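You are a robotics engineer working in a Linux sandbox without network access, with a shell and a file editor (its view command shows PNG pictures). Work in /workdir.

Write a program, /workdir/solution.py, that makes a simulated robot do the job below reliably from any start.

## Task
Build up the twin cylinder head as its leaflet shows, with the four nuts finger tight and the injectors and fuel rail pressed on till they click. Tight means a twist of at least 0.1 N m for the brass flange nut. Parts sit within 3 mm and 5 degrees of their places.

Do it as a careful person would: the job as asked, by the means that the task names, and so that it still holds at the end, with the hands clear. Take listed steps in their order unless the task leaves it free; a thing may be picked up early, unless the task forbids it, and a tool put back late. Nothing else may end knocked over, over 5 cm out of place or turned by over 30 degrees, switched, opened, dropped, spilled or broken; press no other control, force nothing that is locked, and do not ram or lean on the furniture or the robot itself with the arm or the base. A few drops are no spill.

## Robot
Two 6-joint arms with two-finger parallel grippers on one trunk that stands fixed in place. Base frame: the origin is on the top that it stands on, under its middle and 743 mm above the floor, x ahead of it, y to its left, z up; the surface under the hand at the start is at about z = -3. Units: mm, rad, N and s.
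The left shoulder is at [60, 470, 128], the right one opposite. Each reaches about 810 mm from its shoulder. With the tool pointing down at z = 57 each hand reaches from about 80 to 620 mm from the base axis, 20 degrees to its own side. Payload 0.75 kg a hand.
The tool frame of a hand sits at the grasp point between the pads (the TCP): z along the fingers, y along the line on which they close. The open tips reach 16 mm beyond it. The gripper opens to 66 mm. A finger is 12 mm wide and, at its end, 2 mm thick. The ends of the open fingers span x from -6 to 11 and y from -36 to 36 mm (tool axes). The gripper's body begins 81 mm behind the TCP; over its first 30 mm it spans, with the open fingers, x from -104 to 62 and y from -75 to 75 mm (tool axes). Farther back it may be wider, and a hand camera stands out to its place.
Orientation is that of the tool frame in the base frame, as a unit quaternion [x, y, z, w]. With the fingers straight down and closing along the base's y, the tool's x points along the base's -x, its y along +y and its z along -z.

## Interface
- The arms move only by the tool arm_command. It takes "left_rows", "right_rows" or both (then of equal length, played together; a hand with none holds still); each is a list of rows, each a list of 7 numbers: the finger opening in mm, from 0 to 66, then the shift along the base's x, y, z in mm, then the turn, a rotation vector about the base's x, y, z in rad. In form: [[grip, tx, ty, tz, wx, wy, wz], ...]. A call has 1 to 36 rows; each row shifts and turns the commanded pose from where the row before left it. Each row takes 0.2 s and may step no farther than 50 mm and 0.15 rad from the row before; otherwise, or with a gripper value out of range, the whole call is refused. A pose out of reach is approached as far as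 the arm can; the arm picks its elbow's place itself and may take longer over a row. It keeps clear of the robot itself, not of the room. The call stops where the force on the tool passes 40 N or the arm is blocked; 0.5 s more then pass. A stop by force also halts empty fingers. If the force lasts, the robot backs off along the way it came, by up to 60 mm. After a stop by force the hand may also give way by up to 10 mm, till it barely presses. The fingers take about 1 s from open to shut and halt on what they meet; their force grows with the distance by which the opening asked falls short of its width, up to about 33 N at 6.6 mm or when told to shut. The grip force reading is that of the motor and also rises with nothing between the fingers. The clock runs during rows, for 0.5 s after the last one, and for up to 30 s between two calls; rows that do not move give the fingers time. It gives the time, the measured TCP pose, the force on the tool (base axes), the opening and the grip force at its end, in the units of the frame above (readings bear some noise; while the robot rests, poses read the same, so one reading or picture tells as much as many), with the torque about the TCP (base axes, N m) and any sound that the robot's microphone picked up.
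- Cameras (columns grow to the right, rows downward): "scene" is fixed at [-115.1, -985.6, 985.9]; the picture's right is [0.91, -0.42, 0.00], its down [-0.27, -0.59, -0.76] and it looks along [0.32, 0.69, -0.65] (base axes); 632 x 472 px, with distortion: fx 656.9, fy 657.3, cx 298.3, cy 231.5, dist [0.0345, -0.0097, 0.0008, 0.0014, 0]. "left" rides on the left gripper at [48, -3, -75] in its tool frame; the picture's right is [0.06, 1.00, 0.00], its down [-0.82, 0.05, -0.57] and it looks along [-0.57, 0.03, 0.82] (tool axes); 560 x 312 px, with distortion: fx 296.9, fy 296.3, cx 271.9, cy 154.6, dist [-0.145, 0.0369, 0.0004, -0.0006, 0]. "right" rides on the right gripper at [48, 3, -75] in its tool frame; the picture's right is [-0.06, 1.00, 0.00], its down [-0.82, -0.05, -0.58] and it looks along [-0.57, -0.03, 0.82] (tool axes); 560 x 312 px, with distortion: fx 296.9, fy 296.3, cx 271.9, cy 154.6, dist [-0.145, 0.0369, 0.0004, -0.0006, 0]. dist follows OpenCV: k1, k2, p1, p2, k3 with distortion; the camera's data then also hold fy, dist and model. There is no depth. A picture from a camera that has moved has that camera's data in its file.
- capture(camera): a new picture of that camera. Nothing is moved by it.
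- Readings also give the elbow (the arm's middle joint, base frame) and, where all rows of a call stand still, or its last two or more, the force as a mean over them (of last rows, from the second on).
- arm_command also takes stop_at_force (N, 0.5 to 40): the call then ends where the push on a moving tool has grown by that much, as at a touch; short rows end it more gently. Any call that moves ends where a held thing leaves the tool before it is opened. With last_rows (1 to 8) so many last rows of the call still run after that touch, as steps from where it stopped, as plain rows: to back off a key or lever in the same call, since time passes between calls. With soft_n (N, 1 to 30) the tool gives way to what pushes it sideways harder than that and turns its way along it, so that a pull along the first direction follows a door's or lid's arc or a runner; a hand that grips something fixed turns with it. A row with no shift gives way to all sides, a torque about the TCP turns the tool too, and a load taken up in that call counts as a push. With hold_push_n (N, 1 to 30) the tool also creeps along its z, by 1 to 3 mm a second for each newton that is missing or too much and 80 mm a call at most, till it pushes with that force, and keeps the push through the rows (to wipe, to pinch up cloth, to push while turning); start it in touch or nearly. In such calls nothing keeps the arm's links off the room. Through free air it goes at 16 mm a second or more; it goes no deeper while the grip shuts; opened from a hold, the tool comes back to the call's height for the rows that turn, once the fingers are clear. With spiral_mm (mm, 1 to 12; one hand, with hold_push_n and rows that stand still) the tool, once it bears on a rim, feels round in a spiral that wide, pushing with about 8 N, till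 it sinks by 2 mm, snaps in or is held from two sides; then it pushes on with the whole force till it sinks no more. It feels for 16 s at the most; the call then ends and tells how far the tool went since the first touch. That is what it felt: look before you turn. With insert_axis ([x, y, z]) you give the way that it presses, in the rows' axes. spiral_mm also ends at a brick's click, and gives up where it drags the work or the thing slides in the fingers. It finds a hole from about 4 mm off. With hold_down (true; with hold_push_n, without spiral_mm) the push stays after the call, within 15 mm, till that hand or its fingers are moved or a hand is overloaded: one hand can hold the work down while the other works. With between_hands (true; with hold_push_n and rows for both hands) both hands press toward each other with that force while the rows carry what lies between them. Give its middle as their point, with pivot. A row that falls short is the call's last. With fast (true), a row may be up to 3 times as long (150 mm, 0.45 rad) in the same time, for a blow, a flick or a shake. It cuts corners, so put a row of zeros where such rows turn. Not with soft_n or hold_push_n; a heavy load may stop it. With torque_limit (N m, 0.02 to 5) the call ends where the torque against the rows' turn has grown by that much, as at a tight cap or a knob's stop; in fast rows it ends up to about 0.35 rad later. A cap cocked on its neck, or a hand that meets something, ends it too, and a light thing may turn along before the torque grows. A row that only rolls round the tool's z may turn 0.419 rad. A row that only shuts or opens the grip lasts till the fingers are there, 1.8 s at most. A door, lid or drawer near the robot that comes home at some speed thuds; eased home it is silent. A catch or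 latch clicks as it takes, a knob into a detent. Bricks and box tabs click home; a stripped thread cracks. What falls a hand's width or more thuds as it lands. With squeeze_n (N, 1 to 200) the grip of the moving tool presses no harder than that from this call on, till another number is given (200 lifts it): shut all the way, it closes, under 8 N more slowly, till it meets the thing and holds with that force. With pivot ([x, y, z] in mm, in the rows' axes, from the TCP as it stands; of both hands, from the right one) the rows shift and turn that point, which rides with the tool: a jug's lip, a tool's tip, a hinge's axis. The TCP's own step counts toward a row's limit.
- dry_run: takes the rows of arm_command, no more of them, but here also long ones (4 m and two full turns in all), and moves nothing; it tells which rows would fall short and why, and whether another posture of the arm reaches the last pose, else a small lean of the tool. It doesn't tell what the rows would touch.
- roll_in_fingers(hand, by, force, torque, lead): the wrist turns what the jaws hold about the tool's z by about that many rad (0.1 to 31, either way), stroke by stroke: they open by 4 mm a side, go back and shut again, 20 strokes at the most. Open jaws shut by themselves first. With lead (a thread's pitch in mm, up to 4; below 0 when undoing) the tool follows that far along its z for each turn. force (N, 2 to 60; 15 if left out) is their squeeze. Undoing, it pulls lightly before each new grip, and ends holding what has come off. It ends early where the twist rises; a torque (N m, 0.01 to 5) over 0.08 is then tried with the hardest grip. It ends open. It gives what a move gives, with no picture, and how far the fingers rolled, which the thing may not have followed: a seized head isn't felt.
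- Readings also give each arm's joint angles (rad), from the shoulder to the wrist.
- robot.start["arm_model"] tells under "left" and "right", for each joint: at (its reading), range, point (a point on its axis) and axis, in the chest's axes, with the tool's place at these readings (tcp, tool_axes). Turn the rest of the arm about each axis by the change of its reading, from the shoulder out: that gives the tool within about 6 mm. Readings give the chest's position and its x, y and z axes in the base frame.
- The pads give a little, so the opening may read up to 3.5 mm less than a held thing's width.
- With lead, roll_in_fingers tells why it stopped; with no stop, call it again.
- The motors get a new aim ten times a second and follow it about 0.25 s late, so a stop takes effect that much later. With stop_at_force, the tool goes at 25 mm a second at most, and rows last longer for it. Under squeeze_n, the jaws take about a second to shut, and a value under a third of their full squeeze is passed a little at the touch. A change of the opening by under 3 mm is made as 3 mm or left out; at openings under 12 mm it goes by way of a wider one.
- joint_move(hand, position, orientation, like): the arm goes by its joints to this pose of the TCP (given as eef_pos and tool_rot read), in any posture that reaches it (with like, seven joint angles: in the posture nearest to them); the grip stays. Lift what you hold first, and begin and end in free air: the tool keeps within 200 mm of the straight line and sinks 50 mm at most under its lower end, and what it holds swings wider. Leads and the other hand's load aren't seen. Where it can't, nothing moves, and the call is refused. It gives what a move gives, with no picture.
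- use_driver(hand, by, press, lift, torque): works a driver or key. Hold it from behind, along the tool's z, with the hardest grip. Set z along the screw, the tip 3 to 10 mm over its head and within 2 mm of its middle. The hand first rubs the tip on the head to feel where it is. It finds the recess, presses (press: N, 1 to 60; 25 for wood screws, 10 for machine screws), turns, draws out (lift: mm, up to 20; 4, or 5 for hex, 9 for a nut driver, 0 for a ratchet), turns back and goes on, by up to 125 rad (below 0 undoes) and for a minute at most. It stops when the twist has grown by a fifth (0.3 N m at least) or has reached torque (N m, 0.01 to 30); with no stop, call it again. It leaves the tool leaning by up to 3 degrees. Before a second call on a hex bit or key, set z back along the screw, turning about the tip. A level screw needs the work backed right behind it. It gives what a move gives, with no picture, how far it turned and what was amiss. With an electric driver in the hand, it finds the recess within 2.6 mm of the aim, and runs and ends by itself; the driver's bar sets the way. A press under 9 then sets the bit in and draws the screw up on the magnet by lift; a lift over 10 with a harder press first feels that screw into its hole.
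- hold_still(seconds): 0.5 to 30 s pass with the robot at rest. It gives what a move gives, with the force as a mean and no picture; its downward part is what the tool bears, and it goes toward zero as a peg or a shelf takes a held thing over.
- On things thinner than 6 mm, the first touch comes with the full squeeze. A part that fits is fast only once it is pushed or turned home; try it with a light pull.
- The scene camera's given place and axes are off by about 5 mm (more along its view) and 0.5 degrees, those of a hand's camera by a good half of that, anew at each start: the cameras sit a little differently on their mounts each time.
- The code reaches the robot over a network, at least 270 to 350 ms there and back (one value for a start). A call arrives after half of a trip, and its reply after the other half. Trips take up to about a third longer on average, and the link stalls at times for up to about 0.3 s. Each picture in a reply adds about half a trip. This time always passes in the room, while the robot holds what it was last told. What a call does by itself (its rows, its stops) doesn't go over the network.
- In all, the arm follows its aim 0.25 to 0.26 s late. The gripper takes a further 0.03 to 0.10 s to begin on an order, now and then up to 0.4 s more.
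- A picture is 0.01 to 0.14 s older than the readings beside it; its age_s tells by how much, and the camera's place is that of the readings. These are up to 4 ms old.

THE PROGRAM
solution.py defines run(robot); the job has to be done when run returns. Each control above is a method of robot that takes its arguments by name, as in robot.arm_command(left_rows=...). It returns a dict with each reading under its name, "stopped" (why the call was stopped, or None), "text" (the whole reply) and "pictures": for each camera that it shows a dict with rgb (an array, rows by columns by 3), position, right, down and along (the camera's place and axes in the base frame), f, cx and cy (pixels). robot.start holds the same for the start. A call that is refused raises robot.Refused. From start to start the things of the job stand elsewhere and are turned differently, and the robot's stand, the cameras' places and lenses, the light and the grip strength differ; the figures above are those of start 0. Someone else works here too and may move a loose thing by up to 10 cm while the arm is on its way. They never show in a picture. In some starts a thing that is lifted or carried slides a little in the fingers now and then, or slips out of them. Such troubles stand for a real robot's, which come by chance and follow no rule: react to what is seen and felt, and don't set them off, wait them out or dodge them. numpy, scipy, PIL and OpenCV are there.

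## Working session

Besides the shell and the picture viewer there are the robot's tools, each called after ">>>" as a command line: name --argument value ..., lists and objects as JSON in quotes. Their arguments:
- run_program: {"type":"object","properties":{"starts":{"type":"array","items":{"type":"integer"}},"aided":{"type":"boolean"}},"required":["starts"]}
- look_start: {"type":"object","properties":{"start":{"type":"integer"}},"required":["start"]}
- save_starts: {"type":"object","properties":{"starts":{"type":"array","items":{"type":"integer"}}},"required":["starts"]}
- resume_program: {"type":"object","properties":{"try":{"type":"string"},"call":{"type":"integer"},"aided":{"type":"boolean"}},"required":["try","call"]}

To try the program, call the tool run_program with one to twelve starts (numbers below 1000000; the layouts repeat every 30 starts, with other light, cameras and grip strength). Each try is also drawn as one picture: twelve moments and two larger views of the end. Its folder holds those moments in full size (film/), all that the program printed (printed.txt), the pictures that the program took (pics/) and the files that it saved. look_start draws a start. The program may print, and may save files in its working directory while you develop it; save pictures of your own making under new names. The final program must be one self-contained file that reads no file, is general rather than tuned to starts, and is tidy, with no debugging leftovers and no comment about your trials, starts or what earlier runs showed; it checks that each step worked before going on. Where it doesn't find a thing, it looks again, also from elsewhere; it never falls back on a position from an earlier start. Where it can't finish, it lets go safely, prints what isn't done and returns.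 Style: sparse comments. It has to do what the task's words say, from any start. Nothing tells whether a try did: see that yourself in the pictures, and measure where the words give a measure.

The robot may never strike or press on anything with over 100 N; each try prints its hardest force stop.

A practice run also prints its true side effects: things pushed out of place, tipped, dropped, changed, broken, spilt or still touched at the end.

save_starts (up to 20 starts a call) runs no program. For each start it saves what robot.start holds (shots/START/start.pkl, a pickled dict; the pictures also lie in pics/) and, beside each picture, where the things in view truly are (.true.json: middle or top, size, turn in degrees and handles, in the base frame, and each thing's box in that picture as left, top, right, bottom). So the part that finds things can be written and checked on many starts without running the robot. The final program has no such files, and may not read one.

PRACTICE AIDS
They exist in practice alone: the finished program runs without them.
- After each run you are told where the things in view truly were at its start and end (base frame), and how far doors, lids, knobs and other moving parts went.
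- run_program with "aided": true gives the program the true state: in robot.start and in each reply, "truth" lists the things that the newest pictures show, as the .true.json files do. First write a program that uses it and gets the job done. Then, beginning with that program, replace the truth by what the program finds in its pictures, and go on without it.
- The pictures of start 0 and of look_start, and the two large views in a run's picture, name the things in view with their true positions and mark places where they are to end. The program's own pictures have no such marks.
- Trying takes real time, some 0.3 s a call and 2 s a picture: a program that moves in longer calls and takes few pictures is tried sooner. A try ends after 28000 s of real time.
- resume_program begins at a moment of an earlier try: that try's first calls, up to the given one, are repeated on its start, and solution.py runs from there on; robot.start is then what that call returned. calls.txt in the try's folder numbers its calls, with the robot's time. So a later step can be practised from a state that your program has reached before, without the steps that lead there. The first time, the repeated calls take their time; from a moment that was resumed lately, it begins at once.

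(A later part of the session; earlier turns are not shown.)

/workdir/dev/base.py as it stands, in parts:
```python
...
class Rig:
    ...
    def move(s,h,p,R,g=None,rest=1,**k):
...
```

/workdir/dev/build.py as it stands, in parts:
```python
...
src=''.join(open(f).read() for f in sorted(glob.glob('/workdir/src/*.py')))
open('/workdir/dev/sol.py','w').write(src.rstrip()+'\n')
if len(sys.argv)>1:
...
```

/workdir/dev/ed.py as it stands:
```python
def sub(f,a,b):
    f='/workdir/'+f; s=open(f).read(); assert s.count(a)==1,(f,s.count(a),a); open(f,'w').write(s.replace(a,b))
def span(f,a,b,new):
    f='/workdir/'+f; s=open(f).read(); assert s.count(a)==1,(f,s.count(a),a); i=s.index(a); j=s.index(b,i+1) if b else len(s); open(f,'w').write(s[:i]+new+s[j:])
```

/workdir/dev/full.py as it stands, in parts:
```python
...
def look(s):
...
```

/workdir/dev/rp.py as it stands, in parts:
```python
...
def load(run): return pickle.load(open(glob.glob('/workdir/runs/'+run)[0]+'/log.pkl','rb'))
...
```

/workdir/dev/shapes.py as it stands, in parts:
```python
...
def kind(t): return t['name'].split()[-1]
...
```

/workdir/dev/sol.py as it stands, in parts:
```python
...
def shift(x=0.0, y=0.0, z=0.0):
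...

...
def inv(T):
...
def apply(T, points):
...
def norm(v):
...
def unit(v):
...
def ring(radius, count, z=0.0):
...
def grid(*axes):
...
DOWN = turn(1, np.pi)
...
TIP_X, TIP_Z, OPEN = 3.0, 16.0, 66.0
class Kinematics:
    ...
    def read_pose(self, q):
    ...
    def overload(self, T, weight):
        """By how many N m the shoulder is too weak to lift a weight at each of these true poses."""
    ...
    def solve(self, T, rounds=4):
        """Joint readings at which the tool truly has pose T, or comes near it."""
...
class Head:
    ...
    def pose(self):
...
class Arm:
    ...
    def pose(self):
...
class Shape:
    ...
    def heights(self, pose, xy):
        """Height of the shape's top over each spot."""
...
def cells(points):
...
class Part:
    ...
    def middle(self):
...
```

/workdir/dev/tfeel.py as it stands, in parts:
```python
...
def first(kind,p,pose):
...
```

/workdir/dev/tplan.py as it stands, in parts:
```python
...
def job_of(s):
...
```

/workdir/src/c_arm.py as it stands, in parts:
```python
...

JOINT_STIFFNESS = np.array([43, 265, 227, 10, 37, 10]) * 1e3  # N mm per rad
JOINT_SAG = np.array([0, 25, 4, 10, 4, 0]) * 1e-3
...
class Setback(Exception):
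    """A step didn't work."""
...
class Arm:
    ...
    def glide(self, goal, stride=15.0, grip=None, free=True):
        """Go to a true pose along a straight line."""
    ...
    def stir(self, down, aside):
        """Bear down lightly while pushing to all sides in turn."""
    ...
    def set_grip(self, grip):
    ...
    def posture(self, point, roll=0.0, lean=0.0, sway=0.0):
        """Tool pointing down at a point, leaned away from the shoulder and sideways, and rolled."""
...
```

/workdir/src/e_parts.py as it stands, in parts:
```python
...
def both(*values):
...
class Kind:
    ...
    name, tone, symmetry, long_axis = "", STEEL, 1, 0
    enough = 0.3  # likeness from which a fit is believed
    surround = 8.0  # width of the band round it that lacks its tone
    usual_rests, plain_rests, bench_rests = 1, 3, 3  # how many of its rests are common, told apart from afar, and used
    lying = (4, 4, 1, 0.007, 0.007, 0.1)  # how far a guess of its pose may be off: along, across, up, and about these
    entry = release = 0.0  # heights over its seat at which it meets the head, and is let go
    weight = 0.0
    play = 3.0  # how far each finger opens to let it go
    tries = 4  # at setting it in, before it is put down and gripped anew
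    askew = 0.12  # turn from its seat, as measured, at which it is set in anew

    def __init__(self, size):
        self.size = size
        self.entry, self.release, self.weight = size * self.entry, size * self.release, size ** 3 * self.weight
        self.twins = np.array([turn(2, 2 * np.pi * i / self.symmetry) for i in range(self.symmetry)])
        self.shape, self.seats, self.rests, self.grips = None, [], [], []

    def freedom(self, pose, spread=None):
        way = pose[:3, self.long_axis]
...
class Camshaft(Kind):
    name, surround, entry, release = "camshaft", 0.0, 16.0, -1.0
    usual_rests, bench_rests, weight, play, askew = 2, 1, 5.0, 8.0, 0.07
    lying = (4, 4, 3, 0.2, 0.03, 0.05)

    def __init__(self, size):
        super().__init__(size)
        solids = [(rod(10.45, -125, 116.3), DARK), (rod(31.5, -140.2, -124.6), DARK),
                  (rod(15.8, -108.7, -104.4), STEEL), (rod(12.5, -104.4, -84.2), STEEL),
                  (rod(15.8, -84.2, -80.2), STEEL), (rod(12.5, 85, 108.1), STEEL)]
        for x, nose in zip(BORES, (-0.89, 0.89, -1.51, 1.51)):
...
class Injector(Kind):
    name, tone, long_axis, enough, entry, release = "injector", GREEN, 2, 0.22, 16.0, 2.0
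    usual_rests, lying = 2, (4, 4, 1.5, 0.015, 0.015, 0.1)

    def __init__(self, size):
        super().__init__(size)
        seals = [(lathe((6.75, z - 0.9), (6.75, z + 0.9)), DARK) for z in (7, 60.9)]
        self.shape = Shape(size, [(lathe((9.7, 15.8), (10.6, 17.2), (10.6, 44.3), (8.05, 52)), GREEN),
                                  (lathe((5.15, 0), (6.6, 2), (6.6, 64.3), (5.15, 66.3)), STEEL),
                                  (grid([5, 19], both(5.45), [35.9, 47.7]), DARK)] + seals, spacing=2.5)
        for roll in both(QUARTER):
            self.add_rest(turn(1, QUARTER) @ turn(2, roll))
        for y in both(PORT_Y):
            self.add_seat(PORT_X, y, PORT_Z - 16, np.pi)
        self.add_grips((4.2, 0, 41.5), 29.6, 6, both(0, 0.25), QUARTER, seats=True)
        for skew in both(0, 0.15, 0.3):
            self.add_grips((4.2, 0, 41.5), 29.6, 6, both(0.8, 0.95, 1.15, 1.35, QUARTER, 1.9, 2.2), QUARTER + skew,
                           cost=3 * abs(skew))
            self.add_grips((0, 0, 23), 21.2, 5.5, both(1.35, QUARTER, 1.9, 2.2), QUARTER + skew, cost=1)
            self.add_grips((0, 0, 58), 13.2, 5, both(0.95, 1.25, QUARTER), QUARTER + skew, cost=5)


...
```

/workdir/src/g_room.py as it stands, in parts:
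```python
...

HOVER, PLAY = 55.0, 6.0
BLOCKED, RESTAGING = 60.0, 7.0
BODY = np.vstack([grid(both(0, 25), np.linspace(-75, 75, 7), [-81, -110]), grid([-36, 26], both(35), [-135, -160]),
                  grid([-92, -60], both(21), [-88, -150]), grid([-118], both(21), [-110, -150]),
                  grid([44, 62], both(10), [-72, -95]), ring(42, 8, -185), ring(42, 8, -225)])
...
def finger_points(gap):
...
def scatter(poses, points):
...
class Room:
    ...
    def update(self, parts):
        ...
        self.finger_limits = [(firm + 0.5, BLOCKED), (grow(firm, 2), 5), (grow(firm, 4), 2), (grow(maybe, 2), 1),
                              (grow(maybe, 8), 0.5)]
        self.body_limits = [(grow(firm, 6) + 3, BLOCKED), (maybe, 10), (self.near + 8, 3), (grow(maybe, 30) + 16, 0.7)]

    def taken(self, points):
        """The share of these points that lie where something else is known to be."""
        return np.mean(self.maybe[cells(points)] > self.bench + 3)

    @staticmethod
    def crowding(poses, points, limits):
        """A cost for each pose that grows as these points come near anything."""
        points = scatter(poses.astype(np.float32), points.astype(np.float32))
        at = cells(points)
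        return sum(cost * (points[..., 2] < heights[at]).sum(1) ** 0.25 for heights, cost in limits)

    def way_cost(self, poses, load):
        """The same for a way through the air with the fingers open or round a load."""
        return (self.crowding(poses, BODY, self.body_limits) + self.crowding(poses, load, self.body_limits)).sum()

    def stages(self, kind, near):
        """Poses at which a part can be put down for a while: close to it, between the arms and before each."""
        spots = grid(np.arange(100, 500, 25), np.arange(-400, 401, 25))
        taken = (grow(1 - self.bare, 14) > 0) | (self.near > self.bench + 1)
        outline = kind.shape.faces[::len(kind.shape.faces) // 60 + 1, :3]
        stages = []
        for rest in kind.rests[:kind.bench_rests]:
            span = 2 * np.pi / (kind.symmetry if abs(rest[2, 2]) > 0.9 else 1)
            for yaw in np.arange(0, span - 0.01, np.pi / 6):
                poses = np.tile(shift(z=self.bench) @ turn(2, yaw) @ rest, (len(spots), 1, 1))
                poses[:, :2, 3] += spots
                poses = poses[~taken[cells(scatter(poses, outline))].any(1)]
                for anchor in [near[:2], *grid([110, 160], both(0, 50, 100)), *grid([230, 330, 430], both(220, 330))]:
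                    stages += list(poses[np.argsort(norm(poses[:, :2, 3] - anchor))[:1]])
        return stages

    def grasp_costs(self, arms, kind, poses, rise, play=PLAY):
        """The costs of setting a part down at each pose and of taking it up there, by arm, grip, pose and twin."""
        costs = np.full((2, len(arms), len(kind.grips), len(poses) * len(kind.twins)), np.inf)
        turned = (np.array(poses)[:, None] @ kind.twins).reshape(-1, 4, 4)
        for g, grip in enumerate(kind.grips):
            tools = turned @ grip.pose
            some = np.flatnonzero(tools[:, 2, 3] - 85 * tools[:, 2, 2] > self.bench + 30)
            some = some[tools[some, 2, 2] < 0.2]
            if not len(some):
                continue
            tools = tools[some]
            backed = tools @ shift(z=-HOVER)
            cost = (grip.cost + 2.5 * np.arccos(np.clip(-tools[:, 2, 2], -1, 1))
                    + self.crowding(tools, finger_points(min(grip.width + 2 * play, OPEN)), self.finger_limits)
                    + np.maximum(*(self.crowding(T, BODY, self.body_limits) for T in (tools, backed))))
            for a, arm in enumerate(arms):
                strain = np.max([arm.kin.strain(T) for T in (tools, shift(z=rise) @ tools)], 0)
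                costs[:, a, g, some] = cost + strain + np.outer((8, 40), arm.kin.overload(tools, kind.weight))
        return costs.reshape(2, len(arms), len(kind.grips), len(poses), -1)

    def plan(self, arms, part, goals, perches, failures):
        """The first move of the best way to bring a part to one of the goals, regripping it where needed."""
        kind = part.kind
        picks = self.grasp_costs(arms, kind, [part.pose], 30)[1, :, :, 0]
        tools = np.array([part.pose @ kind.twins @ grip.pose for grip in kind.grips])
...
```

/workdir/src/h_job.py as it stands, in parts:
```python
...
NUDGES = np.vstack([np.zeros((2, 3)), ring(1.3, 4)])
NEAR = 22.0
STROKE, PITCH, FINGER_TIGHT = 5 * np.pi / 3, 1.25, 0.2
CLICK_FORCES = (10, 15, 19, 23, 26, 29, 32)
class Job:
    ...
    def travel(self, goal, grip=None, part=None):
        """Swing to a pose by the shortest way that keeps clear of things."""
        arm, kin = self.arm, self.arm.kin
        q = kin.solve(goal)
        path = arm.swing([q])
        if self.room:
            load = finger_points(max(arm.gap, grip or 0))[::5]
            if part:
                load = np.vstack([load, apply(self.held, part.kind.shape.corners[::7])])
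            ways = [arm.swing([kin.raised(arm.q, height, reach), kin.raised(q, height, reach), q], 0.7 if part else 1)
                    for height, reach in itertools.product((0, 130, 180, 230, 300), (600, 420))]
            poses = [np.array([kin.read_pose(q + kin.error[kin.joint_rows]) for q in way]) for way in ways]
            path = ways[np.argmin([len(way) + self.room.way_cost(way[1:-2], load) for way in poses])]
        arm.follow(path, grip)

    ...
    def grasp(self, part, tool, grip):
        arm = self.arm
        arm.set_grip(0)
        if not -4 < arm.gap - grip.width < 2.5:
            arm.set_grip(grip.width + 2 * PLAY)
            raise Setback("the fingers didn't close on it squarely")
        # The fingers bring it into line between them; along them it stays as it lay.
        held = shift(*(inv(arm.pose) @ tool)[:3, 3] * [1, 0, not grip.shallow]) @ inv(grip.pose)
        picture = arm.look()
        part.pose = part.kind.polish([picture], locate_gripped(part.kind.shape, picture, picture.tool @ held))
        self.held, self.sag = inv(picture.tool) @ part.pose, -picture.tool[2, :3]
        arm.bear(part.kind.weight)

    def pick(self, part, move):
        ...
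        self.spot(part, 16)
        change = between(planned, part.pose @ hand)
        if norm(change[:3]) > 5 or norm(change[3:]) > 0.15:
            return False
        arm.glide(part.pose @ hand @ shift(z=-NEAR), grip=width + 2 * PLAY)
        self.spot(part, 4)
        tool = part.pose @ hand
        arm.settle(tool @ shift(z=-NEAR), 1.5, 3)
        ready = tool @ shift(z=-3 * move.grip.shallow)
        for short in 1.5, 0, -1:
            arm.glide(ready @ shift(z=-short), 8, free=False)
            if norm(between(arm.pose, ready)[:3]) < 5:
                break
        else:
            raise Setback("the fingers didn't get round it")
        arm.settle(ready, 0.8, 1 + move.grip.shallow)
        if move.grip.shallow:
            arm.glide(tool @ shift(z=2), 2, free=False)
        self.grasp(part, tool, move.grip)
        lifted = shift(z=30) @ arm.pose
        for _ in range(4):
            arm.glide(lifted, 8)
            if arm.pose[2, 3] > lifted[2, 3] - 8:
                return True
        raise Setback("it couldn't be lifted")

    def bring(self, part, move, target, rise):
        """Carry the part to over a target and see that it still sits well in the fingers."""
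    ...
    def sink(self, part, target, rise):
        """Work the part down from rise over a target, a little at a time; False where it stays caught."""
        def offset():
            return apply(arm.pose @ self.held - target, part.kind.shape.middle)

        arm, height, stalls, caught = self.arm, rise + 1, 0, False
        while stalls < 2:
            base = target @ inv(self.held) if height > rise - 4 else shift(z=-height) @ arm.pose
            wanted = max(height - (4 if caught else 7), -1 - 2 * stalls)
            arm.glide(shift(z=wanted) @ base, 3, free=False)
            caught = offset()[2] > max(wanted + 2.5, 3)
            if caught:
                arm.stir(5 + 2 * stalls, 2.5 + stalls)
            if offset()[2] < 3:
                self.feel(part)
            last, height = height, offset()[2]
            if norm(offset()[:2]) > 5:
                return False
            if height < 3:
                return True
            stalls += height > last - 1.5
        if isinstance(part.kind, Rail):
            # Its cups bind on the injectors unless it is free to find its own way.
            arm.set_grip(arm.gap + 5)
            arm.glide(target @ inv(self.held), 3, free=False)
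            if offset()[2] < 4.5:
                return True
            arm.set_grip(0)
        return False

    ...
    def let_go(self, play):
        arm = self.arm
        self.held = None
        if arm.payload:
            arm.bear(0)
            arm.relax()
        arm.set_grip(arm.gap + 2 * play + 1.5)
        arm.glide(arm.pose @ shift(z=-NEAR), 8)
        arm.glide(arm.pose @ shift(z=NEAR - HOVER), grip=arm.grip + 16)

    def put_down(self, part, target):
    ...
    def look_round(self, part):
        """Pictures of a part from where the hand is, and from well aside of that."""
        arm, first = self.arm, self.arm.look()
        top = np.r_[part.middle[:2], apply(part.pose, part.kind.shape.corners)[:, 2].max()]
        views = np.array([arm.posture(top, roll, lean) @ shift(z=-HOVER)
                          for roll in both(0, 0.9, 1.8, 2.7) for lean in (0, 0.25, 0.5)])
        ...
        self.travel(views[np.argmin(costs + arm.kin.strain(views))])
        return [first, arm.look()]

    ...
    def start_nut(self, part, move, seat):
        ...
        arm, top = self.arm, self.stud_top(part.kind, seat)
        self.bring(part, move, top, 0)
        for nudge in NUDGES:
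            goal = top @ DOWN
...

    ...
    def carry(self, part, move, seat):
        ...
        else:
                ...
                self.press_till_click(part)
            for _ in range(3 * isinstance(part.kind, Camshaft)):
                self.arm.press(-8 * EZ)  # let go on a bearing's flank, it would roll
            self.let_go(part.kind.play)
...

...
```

```bash
cd /workdir; cat > /tmp/e.py <<'EOF'
import sys; sys.path.insert(0,'/workdir/dev')
from ed import *
sub('src/c_arm.py','[43, 265, 227, 10, 37, 10]','[240, 265, 227, 50, 42, 15]')
sub('src/e_parts.py','''    tries = 4  # at setting it in, before it is put down and gripped anew
''','''    tries = 4  # at setting it in, before it is put down and gripped anew
    stir_above = 0.0  # caught higher than this over its place, it is worked to and fro
''')
sub('src/e_parts.py','usual_rests, bench_rests, weight, play, askew = 2, 1, 5.0, 8.0, 0.07','usual_rests, bench_rests, weight, play, askew, stir_above = 2, 1, 5.0, 8.0, 0.07, 7.0')
sub('src/e_parts.py','usual_rests, lying = 2, (4, 4, 1.5, 0.015, 0.015, 0.1)','usual_rests, stir_above, lying = 2, np.inf, (4, 4, 1.5, 0.015, 0.015, 0.1)')
span('src/g_room.py','BODY = np.vstack','Move = ','''BODY = np.vstack([grid(both(8, 25), np.linspace(-75, 75, 10), [-81, -110]), grid([44, 62], both(10), [-72, -95]),
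                  grid(np.linspace(-92, -41, 4), both(9, 26), [-88]), grid([-118], both(9, 26), [-112, -131, -150]),
                  grid(np.linspace(-104, -41, 5), both(26), [-108, -129, -150]),
                  grid(np.linspace(-40, 30, 5), both(38), [-135, -160]), grid([30], both(0, 19), [-135, -160]),
                  ring(42, 12, -185), ring(42, 12, -225)])
''')
span('src/g_room.py','    @staticmethod\n    def crowding','    def stages','''    @staticmethod
    def crowding(poses, points, limits):
        """A cost for each pose that grows as these points come near anything."""
        points = scatter(poses.astype(np.float32), points.astype(np.float32))
        at, z = np.ravel_multi_index(cells(points), limits[0][0].shape), points[..., 2].copy()
        return sum(cost * (z < heights.take(at)).sum(1) ** 0.25 for heights, cost in limits)

    def air_costs(self, poses, load):
        """The same for poses in the air, with the fingers and what they hold kept as clear as the hand's body."""
        return self.crowding(poses, BODY, self.body_limits) + self.crowding(poses, load, self.body_limits)

    def way_cost(self, poses, load):
        return np.mean([self.air_costs(part, load).sum() for part in np.linspace(poses[:-1], poses[1:], 4)[1:]])

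''')
span('src/g_room.py','''            if not len(some):
                continue
            tools = tools[some]''','        return costs.reshape','''            if not len(some):
                continue
            tools = tools[some]
            passed = np.concatenate([tools, shift(z=rise) @ tools, tools @ shift(z=-NEAR)])
            strains = np.array([arm.kin.strain(passed).reshape(3, -1).max(0) for arm in arms])
            reached = strains.min(0) < np.inf
            if not reached.any():
                continue
            some, tools = some[reached], tools[reached]
            backed = tools @ shift(z=-HOVER)
            cost = (grip.cost + 2.5 * np.arccos(np.clip(-tools[:, 2, 2], -1, 1))
                    + self.crowding(tools, finger_points(min(grip.width + 2 * play, OPEN)), self.finger_limits)
                    + np.maximum(*(self.crowding(T, BODY, self.body_limits) for T in (tools, backed))))
            for a, (arm, strain) in enumerate(zip(arms, strains[:, reached])):
                costs[:, a, g, some] = cost + strain + np.outer((8, 40), arm.kin.overload(tools, kind.weight))
''')
sub('src/g_room.py','HOVER, PLAY = 55.0, 6.0','HOVER, NEAR, PLAY = 55.0, 22.0, 6.0')
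sub('src/h_job.py','NEAR = 22.0\n','')
sub('src/h_job.py','finger_points(max(arm.gap, grip or 0))[::5]','finger_points(max(arm.gap, grip or 0))')
sub('src/h_job.py','part.kind.shape.corners[::7]','part.kind.shape.corners[::3]')
sub('src/h_job.py','''            poses = [np.array([kin.read_pose(q + kin.error[kin.joint_rows]) for q in way]) for way in ways]
            path = ways[np.argmin([len(way) + self.room.way_cost(way[1:-2], load) for way in poses])]
''','''            poses = [np.array([kin.read_pose(q + kin.error[kin.joint_rows]) for q in [arm.q] + way]) for way in ways]
            path = ways[np.argmin([len(way) + self.room.way_cost(way, load) for way in poses])]
''')
span('src/h_job.py','''        if not -4 < arm.gap - grip.width < 2.5:''','''        picture = arm.look()
        part.pose = part.kind.polish''','''        # The fingers bring it into line between them; along them it stays as it lay.
        offset = (inv(arm.pose) @ tool)[:3, 3] * [1, 0, 1]
        if not -4 < arm.gap - grip.width < 2.5 or (grip.shallow and offset[2] > 2):
            arm.set_grip(grip.width + 2 * PLAY)
            raise Setback("the fingers didn't close on it squarely")
        held = shift(*offset) @ inv(grip.pose)
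''')
sub('src/h_job.py','shift(z=-3 * move.grip.shallow)','shift(z=-2.5 * move.grip.shallow)')
sub('src/h_job.py','arm.glide(tool @ shift(z=2), 2, free=False)','arm.glide(tool @ shift(z=0.7), 2, free=False)')
sub('src/h_job.py','''            if caught:
                arm.stir(5 + 2 * stalls, 2.5 + stalls)''','''            if caught and offset()[2] > part.kind.stir_above:
                arm.stir(5 + 2 * stalls, 4.5 + 2 * stalls)''')
sub('src/h_job.py','''        arm.glide(arm.pose @ shift(z=NEAR - HOVER), grip=arm.grip + 16)
''','''        away = [shift(z=up) @ arm.pose @ shift(z=NEAR - HOVER + up) for up in (0, 15, HOVER - NEAR)]
        arm.glide(next((pose for pose in away if arm.kin.strain(pose) < np.inf), away[0]), grip=arm.grip + 16)
''')
span('src/h_job.py','''        views = np.array([arm.posture(top, roll, lean)''','''        return [first''','''        views = np.array([arm.posture(top, roll, lean) @ shift(z=-back)
                          for roll, lean, back in grid(both(0, 0.9, 1.8, 2.7), (0, 0.25, 0.5), (HOVER, 70, 85))])
        sights = scatter(views, arm.kin.mount[None, :3, 3])[:, 0] - top
        self.room.update(self.parts)
        costs = 10 * unit(sights) @ unit(first.eye - top) + norm(sights) / 20 + arm.kin.strain(views)
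        self.travel(views[np.argmin(costs + self.room.air_costs(views, finger_points(arm.gap)))])
''')
sub('src/h_job.py','''            for _ in range(3 * isinstance(part.kind, Camshaft)):
''','''            if isinstance(part.kind, Camshaft):
''')
sub('src/h_job.py','''        self.bring(part, move, top, 0)
''','''        self.bring(part, move, top @ DOWN @ shift(*-self.held[:3, 3]) @ self.held, 0)
''')
EOF
python3 /tmp/e.py && python3 dev/build.py dev/full.py && cd dev && (timeout 560 python3 tplan.py 'range(0,30,2)' > /tmp/p0.txt & timeout 560 python3 tplan.py 'range(1,30,2)' > /tmp/p1.txt; wait; cat /tmp/p0.txt /tmp/p1.txt | sort -n | sed 's/ T[0-9./]*//g')
```

```text
0 tap R0 L8R0 L1 R11L1 | cam L7(g4) | cap R8L0 R3 | nut R8L0 R8L0 R0 R5 | inj R17L1 R23R1 | fue R9 17s
1 tap L0 L0 L0 L1 | cam L0(g10) | cap L1 R0 | nut L4 R7L0 R0 R0 | inj R14L1 R23R13L1 | fue R15L7 11s
2 tap L1 L0 L0 L2 | cam L0(g10) | cap R9L0 R11 | nut L0 L0 R0 R0 | inj R22L12L1 R23R13L1 | fue R24L11 16s
3 tap L2 L1 L0 R3 | cam L6(g1) | cap L0 R0 | nut L0 R8L0 R0 R0 | inj R12L1 L21R1 | fue R15L6 10s
4 tap L2 L1 L1 L1 | cam L7(g5) | cap R7L0 R3 | nut L1 R7L0 R4 R10R0 | inj R16L1 L25R14R1 | fue R252R0 13s
5 tap L1 L0 L0 L2 | cam L18(g15) | cap R9L0 R4 | nut L0 R8L0 R0 R1 | inj R12L0 R23R11L0 | fue L12 13s
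6 tap L7R0 L2 L1 L11L1 | cam L10(g3) | cap R8L0 R6 | nut R7L0 R8L1 R0 R13R0 | inj R22R12L1 R22R12R0 | fue R17R7 21s
7 tap L1 L1 L2 L3 | cam L1(g13) | cap R11L0 R6 | nut L0 L1 R0 L14R0 | inj R12L0 R14L0 | fue L16L7 11s
8 tap R0 L7R0 L8R0 L8R0 | cam L8(g11 to 156,10)R0(g11) | cap R0 R176R0 | nut R0 R0 R0 R5 | inj R12R1 R28R12R1 | fue R7 18s
9 tap R0 R0 L8R0 L11R0 | cam L8(g11 to 131,35)R0(g11) | cap R1 R2 | nut R0 R1 R5 R9R0 | inj R13R0 R14R1 | fue R5 15s
10 tap R0 R6 L8R0 L8R0 | cam L8(g11 to 150,61)R0(g11) | cap R1 R7 | nut R0 R4 R9R0 R11R0 | inj R12R1 R12R1 | fue R11 15s
11 tap R1 R2 R3 L7R0 | cam L9(g8 to 119,11)R0(g11) | cap R0 R7 | nut R0 R0 R1 R1 | inj R12R0 R29R0 | fue R8 12s
12 tap L2 L1 L0 R3 | cam L1(g6) | cap R8L0 R1 | nut L0 R8L0 R0 L11R0 | inj R13L0 R17R1 | fue R10 12s
13 tap R0 R1 R1 L7R0 | cam L17(g14 to 385,231)L8(g11 to 94,60)R0(g11) | cap R1 R2 | nut R0 R0 R0 R2 | inj R14R1 R30R12R1 | fue R114 14s
14 tap R0 R2 L7R0 L7R0 | cam R12(g4) | cap R0 R0 | nut R0 R0 R1 R2 | inj R12R1 R23R12R0 | fue R15R7 18s
15 tap R0 R1 L7 L8R0 | cam L13(g8 to 150,-37)R0(g10) | cap R0 R1 | nut R0 R2 R9R0 R10R0 | inj R13R0 R21R12R1 | fue R19R6 17s
16 tap L1 L0 L0 L2 | cam L1(g8) | cap R8L0 R11 | nut L0 R7L0 R1 R10R0 | inj L11L0 R17L0 | fue R9 12s
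17 tap L7R0 L2 L1 L0 | cam L2(g7) | cap R2 R2 | nut L0 L2 R0 R1 | inj R17L3 R103R14R1 | fue R259R0 16s
18 tap L7R0 L1 L1 L12L0 | cam L2(g6) | cap R10L0 R17 | nut L0 L0 R0 R2 | inj R22R12L1 R21R1 | fue R7 21s
19 tap L1 L0 L0 L0 | cam L0(g11) | cap R7L0 R2 | nut R7L0 R8L0 R2 R5 | inj R14L1 R26L1 | fue R21L12 14s
20 tap L2 L2 L1 L2 | cam L4(g3) | cap L0 R0 | nut L3 R8L0 R0 R0 | inj R18L1 R22R12R0 | fue R10 12s
21 tap L1 L2 L2 L12L0 | cam L0(g10) | cap R3 L6 | nut R7L0 R7L0 R0 R1 | inj R14L1 R17L1 | fue R13L6 14s
22 tap L3 L2 L1 L0 | cam L16(g8) | cap L4 R1 | nut L0 R8L0 R0 R0 | inj R12L0 R14R0 | fue R6 12s
23 tap L0 L1 L1 L1 | cam L2(g10) | cap R7L0 R0 | nut L0 L0 R0 R0 | inj R14L1 R14L1 | fue R15R8 13s
24 tap R0 L1 L0 L0 | cam L0(g11) | cap R4 R1 | nut R1 R8 R1 R10R0 | inj R17R3 R18R3 | fue R262R0 11s
25 tap L1 L0 L0 L1 | cam L0(g10) | cap L0 R1 | nut R8L0 R8L0 R2 R17R1 | inj R17L1 R17L1 | fue R8 12s
26 tap L0 L0 L1 L2 | cam L4(g12) | cap R9L0 L9 | nut R7L0 R8L0 R0 X | inj R12L1 R15L1 | fue R14R7 13s
27 tap R0 R1 L4 L8R0 | cam L8(g10 to 94,-10)R0(g10) | cap R0 R1 | nut R0 R0 R1 R5 | inj R13R1 R23R12R1 | fue R127L117 19s
28 tap R0 R1 R3 L10R0 | cam L10(g11 to 131,11)R0(g11) | cap R1 R3 | nut R0 R1 R1 R2 | inj R13R1 R25R13R0 | fue R18L9 13s
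29 tap R3 L7R0 L8R0 R10R0 | cam L10(g4 to 170,-16)R0(g10) | cap R1 R1 | nut R0 R2 R0 R0 | inj R12R1 R12R1 | fue R7 17s
```

```bash
cd /workdir/dev; cat > twhy.py <<'EOF'
from tplan import *
import sol
s,kn=int(sys.argv[1]),sys.argv[2]
j=job_of(s)
for k in j.kinds:
    if k.name[:3]==kn: break
    for seat in k.seats:
        p=next(p for p in j.parts if p.kind is k and p.seat is None); p.pose=p.seat=j.head.pose@seat
for p in j.parts:
    if p.kind is not k: continue
    j.room.update([o for o in j.parts if o is not p]); r=j.room; out=[]
    for g,grip in enumerate(k.grips):
        for T in p.pose@k.twins@grip.pose:
            if T[2,2]>0.2 or T[2,3]-85*T[2,2]<r.bench+30: continue
            for a in j.arms:
                st=[float(a.kin.strain(X)) for X in (T,shift(z=30)@T,T@shift(z=-NEAR))]
                f=r.crowding(T[None],finger_points(grip.width+12),r.finger_limits)[0]; b=[r.crowding(X[None],BODY,r.body_limits)[0] for X in (T,T@shift(z=-HOVER))]
                P=apply(T,BODY); hit=P[:,2]<r.body_limits[0][0][cells(P)]
                out.append((max(st[:2])+f+max(b)+grip.cost,a.hand,g,np.round(st,1),round(f),np.round(b),round(np.arccos(-T[2,2]),2),BODY[hit][:2].round().tolist(),P[hit][:1].round().tolist(),a.kin.solve(T).round(2)))
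    print(s,kn,p.middle.round(),'head',j.head.pose[:3,3].round())
    for o in sorted(out,key=lambda o:o[0])[:3]: print('  ',round(o[0],1),*o[1:])
EOF
for a in "4 fue" "13 fue" "17 fue" "24 fue" "27 fue" "8 cap" "17 inj"; do python3 twhy.py $a; done; python3 twhy.py 26 nut | grep -A2 nut
```

```text
4 fue [ 153. -162.    9.] head [312. -17.  80.]
   0.0 right 64 [0. 0. 0.] 0 [0. 0.] 0.28 [] [] [ 1.41  0.04  2.31 -0.34  0.67  1.75]
   0.0 right 65 [0. 0. 0.] 0 [0. 0.] 0.28 [] [] [ 1.43  0.04  2.31 -0.35  0.67 -1.36]
   0.0 right 66 [0. 0. 0.] 0 [0. 0.] 0.12 [] [] [1.23 0.05 2.27 0.09 0.69 1.24]
13 fue [ 390. -498.    1.] head [ 327. -152.   66.]
   0.0 right 60 [0. 0. 0.] 0 [0. 0.] 0.71 [] [] [ 0.31  0.29  2.18 -0.77  1.05  2.58]
   0.0 right 62 [0. 0. 0.] 0 [0. 0.] 0.51 [] [] [ 0.21  0.19  2.22 -0.63  0.89  2.38]
   0.0 right 64 [0. 0. 0.] 0 [0. 0.] 0.28 [] [] [ 0.05  0.11  2.25 -0.35  0.73  2.02]
17 fue [ 361. -514.    9.] head [299. -56.  73.]
   3.7 right 64 [0. 0. 0.] 3 [1. 0.] 0.28 [] [] [-0.19  0.24  2.03  0.12  1.09 -2.39]
   3.8 right 46 [0. 0. 0.] 3 [0. 0.] 0.0 [] [] [-0.12  0.09  2.22 -0.    0.79 -2.27]
   3.8 right 73 [0. 0. 0.] 3 [1. 0.] 0.71 [] [] [ 0.33  0.13  2.41 -1.03  0.82  2.08]
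24 fue [ 390. -467.    9.] head [280. -43.  73.]
   0.0 right 64 [0. 0. 0.] 0 [0. 0.] 0.28 [] [] [-0.15  0.24  2.03  0.3   1.05 -1.8 ]
   0.0 right 66 [0. 0. 0.] 0 [0. 0.] 0.12 [] [] [-0.01  0.23  2.02  0.03  1.04 -1.51]
   0.0 right 67 [0. 0. 0.] 0 [0. 0.] 0.12 [] [] [-0.02  0.23  2.02  0.03  1.04  1.61]
27 fue [ 478. -197.    7.] head [ 330. -134.   75.]
   0.8 right 69 [0. 0. 0.] 1 [0. 0.] 0.28 [] [] [ 0.47  0.59  1.44  0.31  1.06 -2.1 ]
   1.6 right 66 [0. 0. 0.] 1 [1. 0.] 0.12 [] [] [0.57 0.54 1.51 0.04 0.93 1.27]
   1.7 right 47 [0. 0. 0.] 1 [0. 0.] 0.0 [] [] [ 0.59  0.61  1.38  0.    1.11 -1.83]
8 cap [ 364. -382.    2.] head [ 346. -136.   70.]
   0.0 right 20 [0. 0. 0.] 0 [0. 0.] 0.0 [] [] [ 0.27  0.12  2.19 -0.02  0.85  1.34]
   0.0 right 20 [0. 0. 0.] 0 [0. 0.] 0.0 [] [] [ 0.29  0.12  2.2  -0.02  0.84 -1.78]
   0.0 right 21 [0. 0. 0.] 0 [0. 0.] 0.0 [] [] [ 0.29  0.12  2.2  -0.02  0.84 -1.78]
8 cap [46.  4.  2.] head [ 346. -136.   70.]
   162.9 right 9 [0. 0. 0.] 162 [0. 0.] 0.84 [] [] [ 1.39  0.38  2.12  1.65  0.52 -1.8 ]
   163.8 right 6 [0. 0. 0.] 162 [1. 0.] 0.66 [] [] [1.4  0.38 1.99 1.05 0.55 1.93]
   164.5 left 6 [0.4 0.7 2.4] 162 [1. 0.] 0.66 [] [] [1.48 0.99 0.81 0.29 1.9  0.06]
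17 inj [ 337. -244.    8.] head [299. -56.  73.]
   0.0 right 136 [0. 0. 0.] 0 [0. 0.] 0.42 [] [] [ 0.44  0.25  2.06  0.52  0.9  -2.03]
   0.0 right 137 [0. 0. 0.] 0 [0. 0.] 0.42 [] [] [0.42 0.26 2.06 0.52 0.9  1.09]
   0.0 right 139 [0. 0. 0.] 0 [0. 0.] 0.22 [] [] [0.53 0.23 2.05 0.28 0.84 1.36]
17 inj [383. -56.   9.] head [299. -56.  73.]
   79.7 right 100 [0. 0. 0.] 74 [5. 0.] 0.15 [] [] [ 0.88  0.82  1.    0.13  1.35 -0.54]
   80.0 right 101 [0. 0. 0.] 74 [6. 0.] 0.15 [] [] [0.87 0.8  1.04 0.13 1.33 2.6 ]
   104.2 left 49 [0.1 0.2 0. ] 98 [5. 0.] 0.69 [] [] [ 0.81  0.98  0.84  0.65  1.25 -1.15]
26 nut [ 259. -276.    1.] head [356.  87.  70.]
   0.0 right 0 [0. 0. 0.] 0 [0. 0.] 0.0 [] [] [ 0.76  0.02  2.33  0.04  0.79 -1.  ]
   0.0 right 0 [0. 0. 0.] 0 [0. 0.] 0.0 [] [] [ 0.76  0.02  2.33  0.04  0.79 -2.05]
--
26 nut [379. -87.   1.] head [356.  87.  70.]
   0.0 right 2 [0. 0. 0.] 0 [0. 0.] 0.3 [] [] [0.75 0.53 1.57 0.36 0.92 1.91]
   0.0 right 5 [0. 0. 0.] 0 [0. 0.] 0.55 [] [] [ 0.67  0.5   1.69  0.73  0.83 -1.59]
--
26 nut [ 549. -301.    1.] head [356.  87.  70.]
   0.0 right 0 [0. 0. 0.] 0 [0. 0.] 0.0 [] [] [ 0.32  0.69  1.24  0.03  1.21 -1.44]
   0.0 right 0 [0. 0. 0.] 0 [0. 0.] 0.0 [] [] [ 0.32  0.69  1.24  0.03  1.21 -2.48]
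--
26 nut [ 344. -128.    1.] head [356.  87.  70.]
   0.0 right 0 [0. 0. 0.] 0 [0. 0.] 0.0 [] [] [0.87 0.46 1.65 0.03 1.03 2.25]
   0.0 right 0 [0. 0. 0.] 0 [0. 0.] 0.0 [] [] [0.87 0.46 1.65 0.03 1.03 0.15]
```

```bash
cd /workdir/dev; cat > /tmp/e.py <<'EOF'
import sys; sys.path.insert(0,'/workdir/dev')
from ed import *
sub('dev/twhy.py','''    if p.kind is not k: continue
''','''    if p.kind is not k: continue
    if len(sys.argv)>3: p.pose=shift(z=k.release)@j.head.pose@k.seats[[o for o in j.parts if o.kind is k].index(p)]
''')
sub('dev/twhy.py','''        for T in p.pose''','''        if len(sys.argv)>3 and not grip.seats: continue
        for T in p.pose''')
sub('dev/twhy.py','[:3]: print','[:99]:\n      if len(sys.argv)>3 and kn=="fue" and k.grips[o[2]].width>17*k.size or o[0]>400: continue\n      print')
EOF
python3 /tmp/e.py; for a in "4 fue" "13 fue" "17 fue" "24 fue" "27 fue" ; do python3 twhy.py $a seat | head -6; done
```

```text
4 fue [236.  -9.  99.] head [312. -17.  80.]
   5.0 left 73 [1.3 1.2 inf] 3 [1. 1.] 1.57 [] [] [ 1.52  0.47  2.18 -2.48  1.17  1.28]
   11.0 right 61 [2.4 2.4 inf] 9 [0. 0.] 1.57 [] [] [ 1.55  0.48  2.14 -2.07  1.27 -2.03]
   11.1 left 72 [1.3 1.2 inf] 9 [1. 0.] 1.57 [] [] [ 1.51  0.47  2.19 -2.5   1.17 -1.85]
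   327.7 right 71 [0. 0. 0.] 128 [200. 135.] 1.57 [[-25.0, -75.0, -81.0], [-25.0, -75.0, -110.0]] [[328.0, -39.0, 30.0]] [ 0.76  0.81  1.43  1.49  1.71 -0.71]
   328.1 left 62 [0. 0. 0.] 128 [200. 140.] 1.57 [[-25.0, -8.0, -81.0], [-25.0, 8.0, -81.0]] [[332.0, 1.0, 113.0]] [ 0.85  0.98  1.08  1.31  1.85 -0.47]
13 fue [ 257. -152.   83.] head [ 327. -152.   66.]
   0.7 right 62 [0.7 0.7 inf] 0 [0. 0.] 1.57 [] [] [ 1.51  0.38  2.58 -2.05  1.49  1.44]
   0.8 right 63 [0.7 0.8 inf] 0 [0. 0.] 1.57 [] [] [ 1.49  0.37  2.6  -2.07  1.49 -1.69]
   62.8 right 60 [2.  2.2 inf] 61 [0. 0.] 1.57 [] [] [ 1.38  0.36  2.7  -2.39  1.51  1.54]
   63.8 right 61 [2.2 2.4 inf] 61 [1. 1.] 1.57 [] [] [ 1.35  0.35  2.71 -2.41  1.52 -1.59]
   106.7 left 72 [0.5 0.4 1.4] 1 [  4. 106.] 1.57 [] [] [ 1.49  0.82  1.48 -2.17  1.02 -2.26]
17 fue [230. -51.  90.] head [299. -56.  73.]
   70.8 left 72 [1.4 1.4 inf] 69 [1. 0.] 1.57 [] [] [ 1.53  0.58  2.   -2.37  1.15 -2.03]
   216.6 left 73 [1.9 1.9 inf] 69 [  1. 146.] 1.57 [] [] [ 1.54  0.59  1.98 -2.36  1.15  1.1 ]
   327.9 right 69 [0.1 0.2 0.3] 144 [184.   2.] 1.57 [[-25.0, -75.0, -81.0], [-25.0, -58.0, -81.0]] [[327.0, -53.0, 21.0]] [ 0.77  0.9   1.29  1.27  1.92 -0.72]
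   330.2 left 62 [0.  0.  0.3] 135 [195. 113.] 1.57 [[-25.0, 25.0, -81.0], [-25.0, 25.0, -110.0]] [[326.0, -38.0, 71.0]] [ 0.89  1.09  0.89  1.4   1.8  -0.47]
   331.6 right 71 [0. 0. 0.] 135 [196.  92.] 1.57 [[-25.0, -75.0, -81.0], [-25.0, -75.0, -110.0]] [[323.0, -77.0, 21.0]] [ 0.73  0.77  1.57  1.37  1.73 -0.82]
24 fue [211. -36.  90.] head [280. -43.  73.]
   326.9 right 69 [0.1 0.2 0.4] 144 [183.   2.] 1.57 [[-25.0, -75.0, -81.0], [-25.0, -58.0, -81.0]] [[308.0, -42.0, 20.0]] [ 0.79  0.87  1.36  1.32  1.93 -0.73]
   328.7 right 71 [0. 0. 0.] 135 [193.  92.] 1.57 [[-25.0, -75.0, -81.0], [-25.0, -58.0, -81.0]] [[303.0, -65.0, 20.0]] [ 0.75  0.74  1.63  1.44  1.74 -0.84]
   330.2 left 62 [0. 0. 0.] 135 [195. 113.] 1.57 [[-25.0, 25.0, -81.0], [-25.0, 25.0, -110.0]] [[307.0, -26.0, 70.0]] [ 0.88  1.    1.07  1.46  1.81 -0.49]
   331.4 right 68 [0.1 0.2 0.4] 143 [188.   2.] 1.57 [[-25.0, -8.0, -81.0], [-25.0, 8.0, -81.0]] [[288.0, -94.0, 104.0]] [0.78 0.85 1.39 1.31 1.92 2.4 ]
   333.2 right 73 [0. 0. 0.] 135 [198. 123.] 1.57 [[-25.0, -75.0, -81.0], [-25.0, -75.0, -110.0]] [[296.0, -83.0, 20.0]] [ 0.74  0.65  1.83  1.57  1.6  -0.94]
27 fue [ 257. -137.   93.] head [ 330. -134.   75.]
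   0.7 right 63 [0.7 0.7 inf] 0 [0. 0.] 1.57 [] [] [ 1.51  0.33  2.57 -2.17  1.39 -1.79]
   1.1 right 62 [1.1 1.1 inf] 0 [0. 0.] 1.57 [] [] [ 1.52  0.34  2.55 -2.15  1.39  1.34]
   3.0 right 60 [1.5 1.6 inf] 1 [1. 0.] 1.57 [] [] [ 1.39  0.31  2.66 -2.49  1.39  1.44]
   5.1 right 61 [1.7 1.8 inf] 3 [1. 0.] 1.57 [] [] [ 1.37  0.3   2.67 -2.52  1.4  -1.69]
   110.3 left 72 [0.6 0.6 1.9] 1 [  4. 109.] 1.57 [] [] [ 1.5   0.78  1.53 -2.15  1.04 -2.29]
```

```bash
cd /workdir; ls runs/032_start120; python3 - <<'EOF'
import pickle
s=pickle.load(open('/workdir/shots/0/start.pkl','rb')) if __import__('os').path.exists('/workdir/shots/0/start.pkl') else None
print([j['range'] for j in s['arm_model']['left']['joints']] if s and 'joints' in s['arm_model']['left'] else (s and s['arm_model']['left']))
EOF
grep -h -A3 "install fuel" runs/0{19,20,21}*/dev.txt | cut -c1-150
```

```text
calls.txt
ckpt.pkl
dev.txt
film
film.png
log.pkl
pics
printed.txt
solution.py
{'at': [0.8985, 0.28885, 0.0, 1.05767, 0.0007, 1.80746, 0.89675], 'range': [[-3.05433, 3.05433], [-1.81514, 1.22173], [0.0, 0.0], [0.03491, 3.10669], [-3.05433, 3.05433], [-1.8326, 2.19911], [-3.05433, 3.05433]], 'point': [[60.0, 470.0, -48.0], [60.0, 470.0, 0.0], [60.0, 470.0, 0.0], [148.8, 358.5, 270.6], [270.2, 205.9, 315.1], [331.0, 129.6, 337.4], [330.1, 130.6, 232.6]], 'axis': [[0.0, 0.0, -1.0], [0.7823, 0.6229, 0.0], [0.0, 0.0, 0.0], [0.7823, 0.6229, 0.0], [-0.6073, 0.7627, -0.2224], [0.7824, 0.6227, -0.0007], [0.0082, -0.0092, 0.9999]], 'slides': [False, False, False, False, False, False, False], 'tcp': [329.4, 131.5, 137.6], 'tool_axes': [[-1.0, 0.001, 0.0075], [0.001, 1.0, 0.0092], [-0.0074, 0.0092, -0.9999]]}
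[869 t=1544 r=1360] == install fuel rail 0
[869 t=1544 r=1360] plan right cost 6 grip 63 from [413.3 -193.8 5.8] SEAT
[871 t=1549 r=1363]  spot 0.73 [-0.3 0.2 0.2] z 0.2 truth-mine [-4.0 -8.4 -1.0] tilt 97 yaw 75.0
[873 t=1551 r=1365]  spot 0.66 [0.5 -0.2 0.4] z 0.5 truth-mine [-4.6 -8.3 -1.4] tilt 97 yaw 75.0
--
[736 t=1346 r=1237] == install fuel rail 0
[736 t=1346 r=1238] plan right cost 10 grip 65 from [360.6 -513.6 9.2] SEAT
[738 t=1354 r=1243] SETBACK in spot : it wasn't where it had been seen
[748 t=1372 r=1260]  found 0.60@429,-524/-0 0.11@259,-211/-1 0.11@522,-225/1 0.09@513,-675/-1 0.08@99,-648/-1 0.08@548,-206/-1
--
[804 t=1425 r=1280] == install fuel rail 0
[804 t=1425 r=1281] plan right cost 14 grip 61 from [167.6 -285.8 1.1] SEAT
[807 t=1437 r=1288]  spot 0.75 [-1.0 -1.5 -0.1] z -0.1 truth-mine [7.4 2.3 0.0] tilt 97 yaw -9.0
[809 t=1439 r=1290]  spot 0.66 [-0.1 0.0 -0.1] z -0.2 truth-mine [7.4 2.3 0.1] tilt 97 yaw -9.0
--
[970 t=1728 r=1404] == install fuel rail 0
[970 t=1728 r=1404] plan right cost 8 grip 63 from [413.1 -193.5 5.6] SEAT
[972 t=1733 r=1407]  spot 0.69 [0.5 -0.4 0.4] z 0.4 truth-mine [-4.6 -8.1 -1.0] tilt 97 yaw 75.0
[974 t=1735 r=1409]  spot 0.65 [0.1 0.2 0.3] z 0.7 truth-mine [-4.7 -8.3 -1.3] tilt 97 yaw 75.0
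--
[852 t=1485 r=1209] == install fuel rail 0
[852 t=1485 r=1210] plan right cost 12 grip 65 from [360.2 -513.9 9.1] SEAT
[854 t=1493 r=1215]  spot 0.73 [-0.8 1.3 0.3] z 0.2 truth-mine [11.6 0.6 -1.4] tilt 97 yaw 121.0
[856 t=1496 r=1216]  spot 0.66 [1.0 -0.9 0.2] z 0.4 truth-mine [10.6 1.5 -1.6] tilt 97 yaw 121.0
```

```bash
cd /workdir; ls shots | head -40 | tr '\n' ' '; ls shots/24 shots/24/pics 2>/dev/null
```

```text
0 1 10 1025 11 12 13 14 15 16 17 18 19 2 20 21 22 23 24 25 26 27 28 29 3 30 4 5 55 6 7 8 85 9 shots/24:
pics
start.pkl

shots/24/pics:
000_left.json
000_left.png
000_left.true.json
000_right.json
000_right.png
000_right.true.json
000_scene.json
000_scene.png
000_scene.true.json
```

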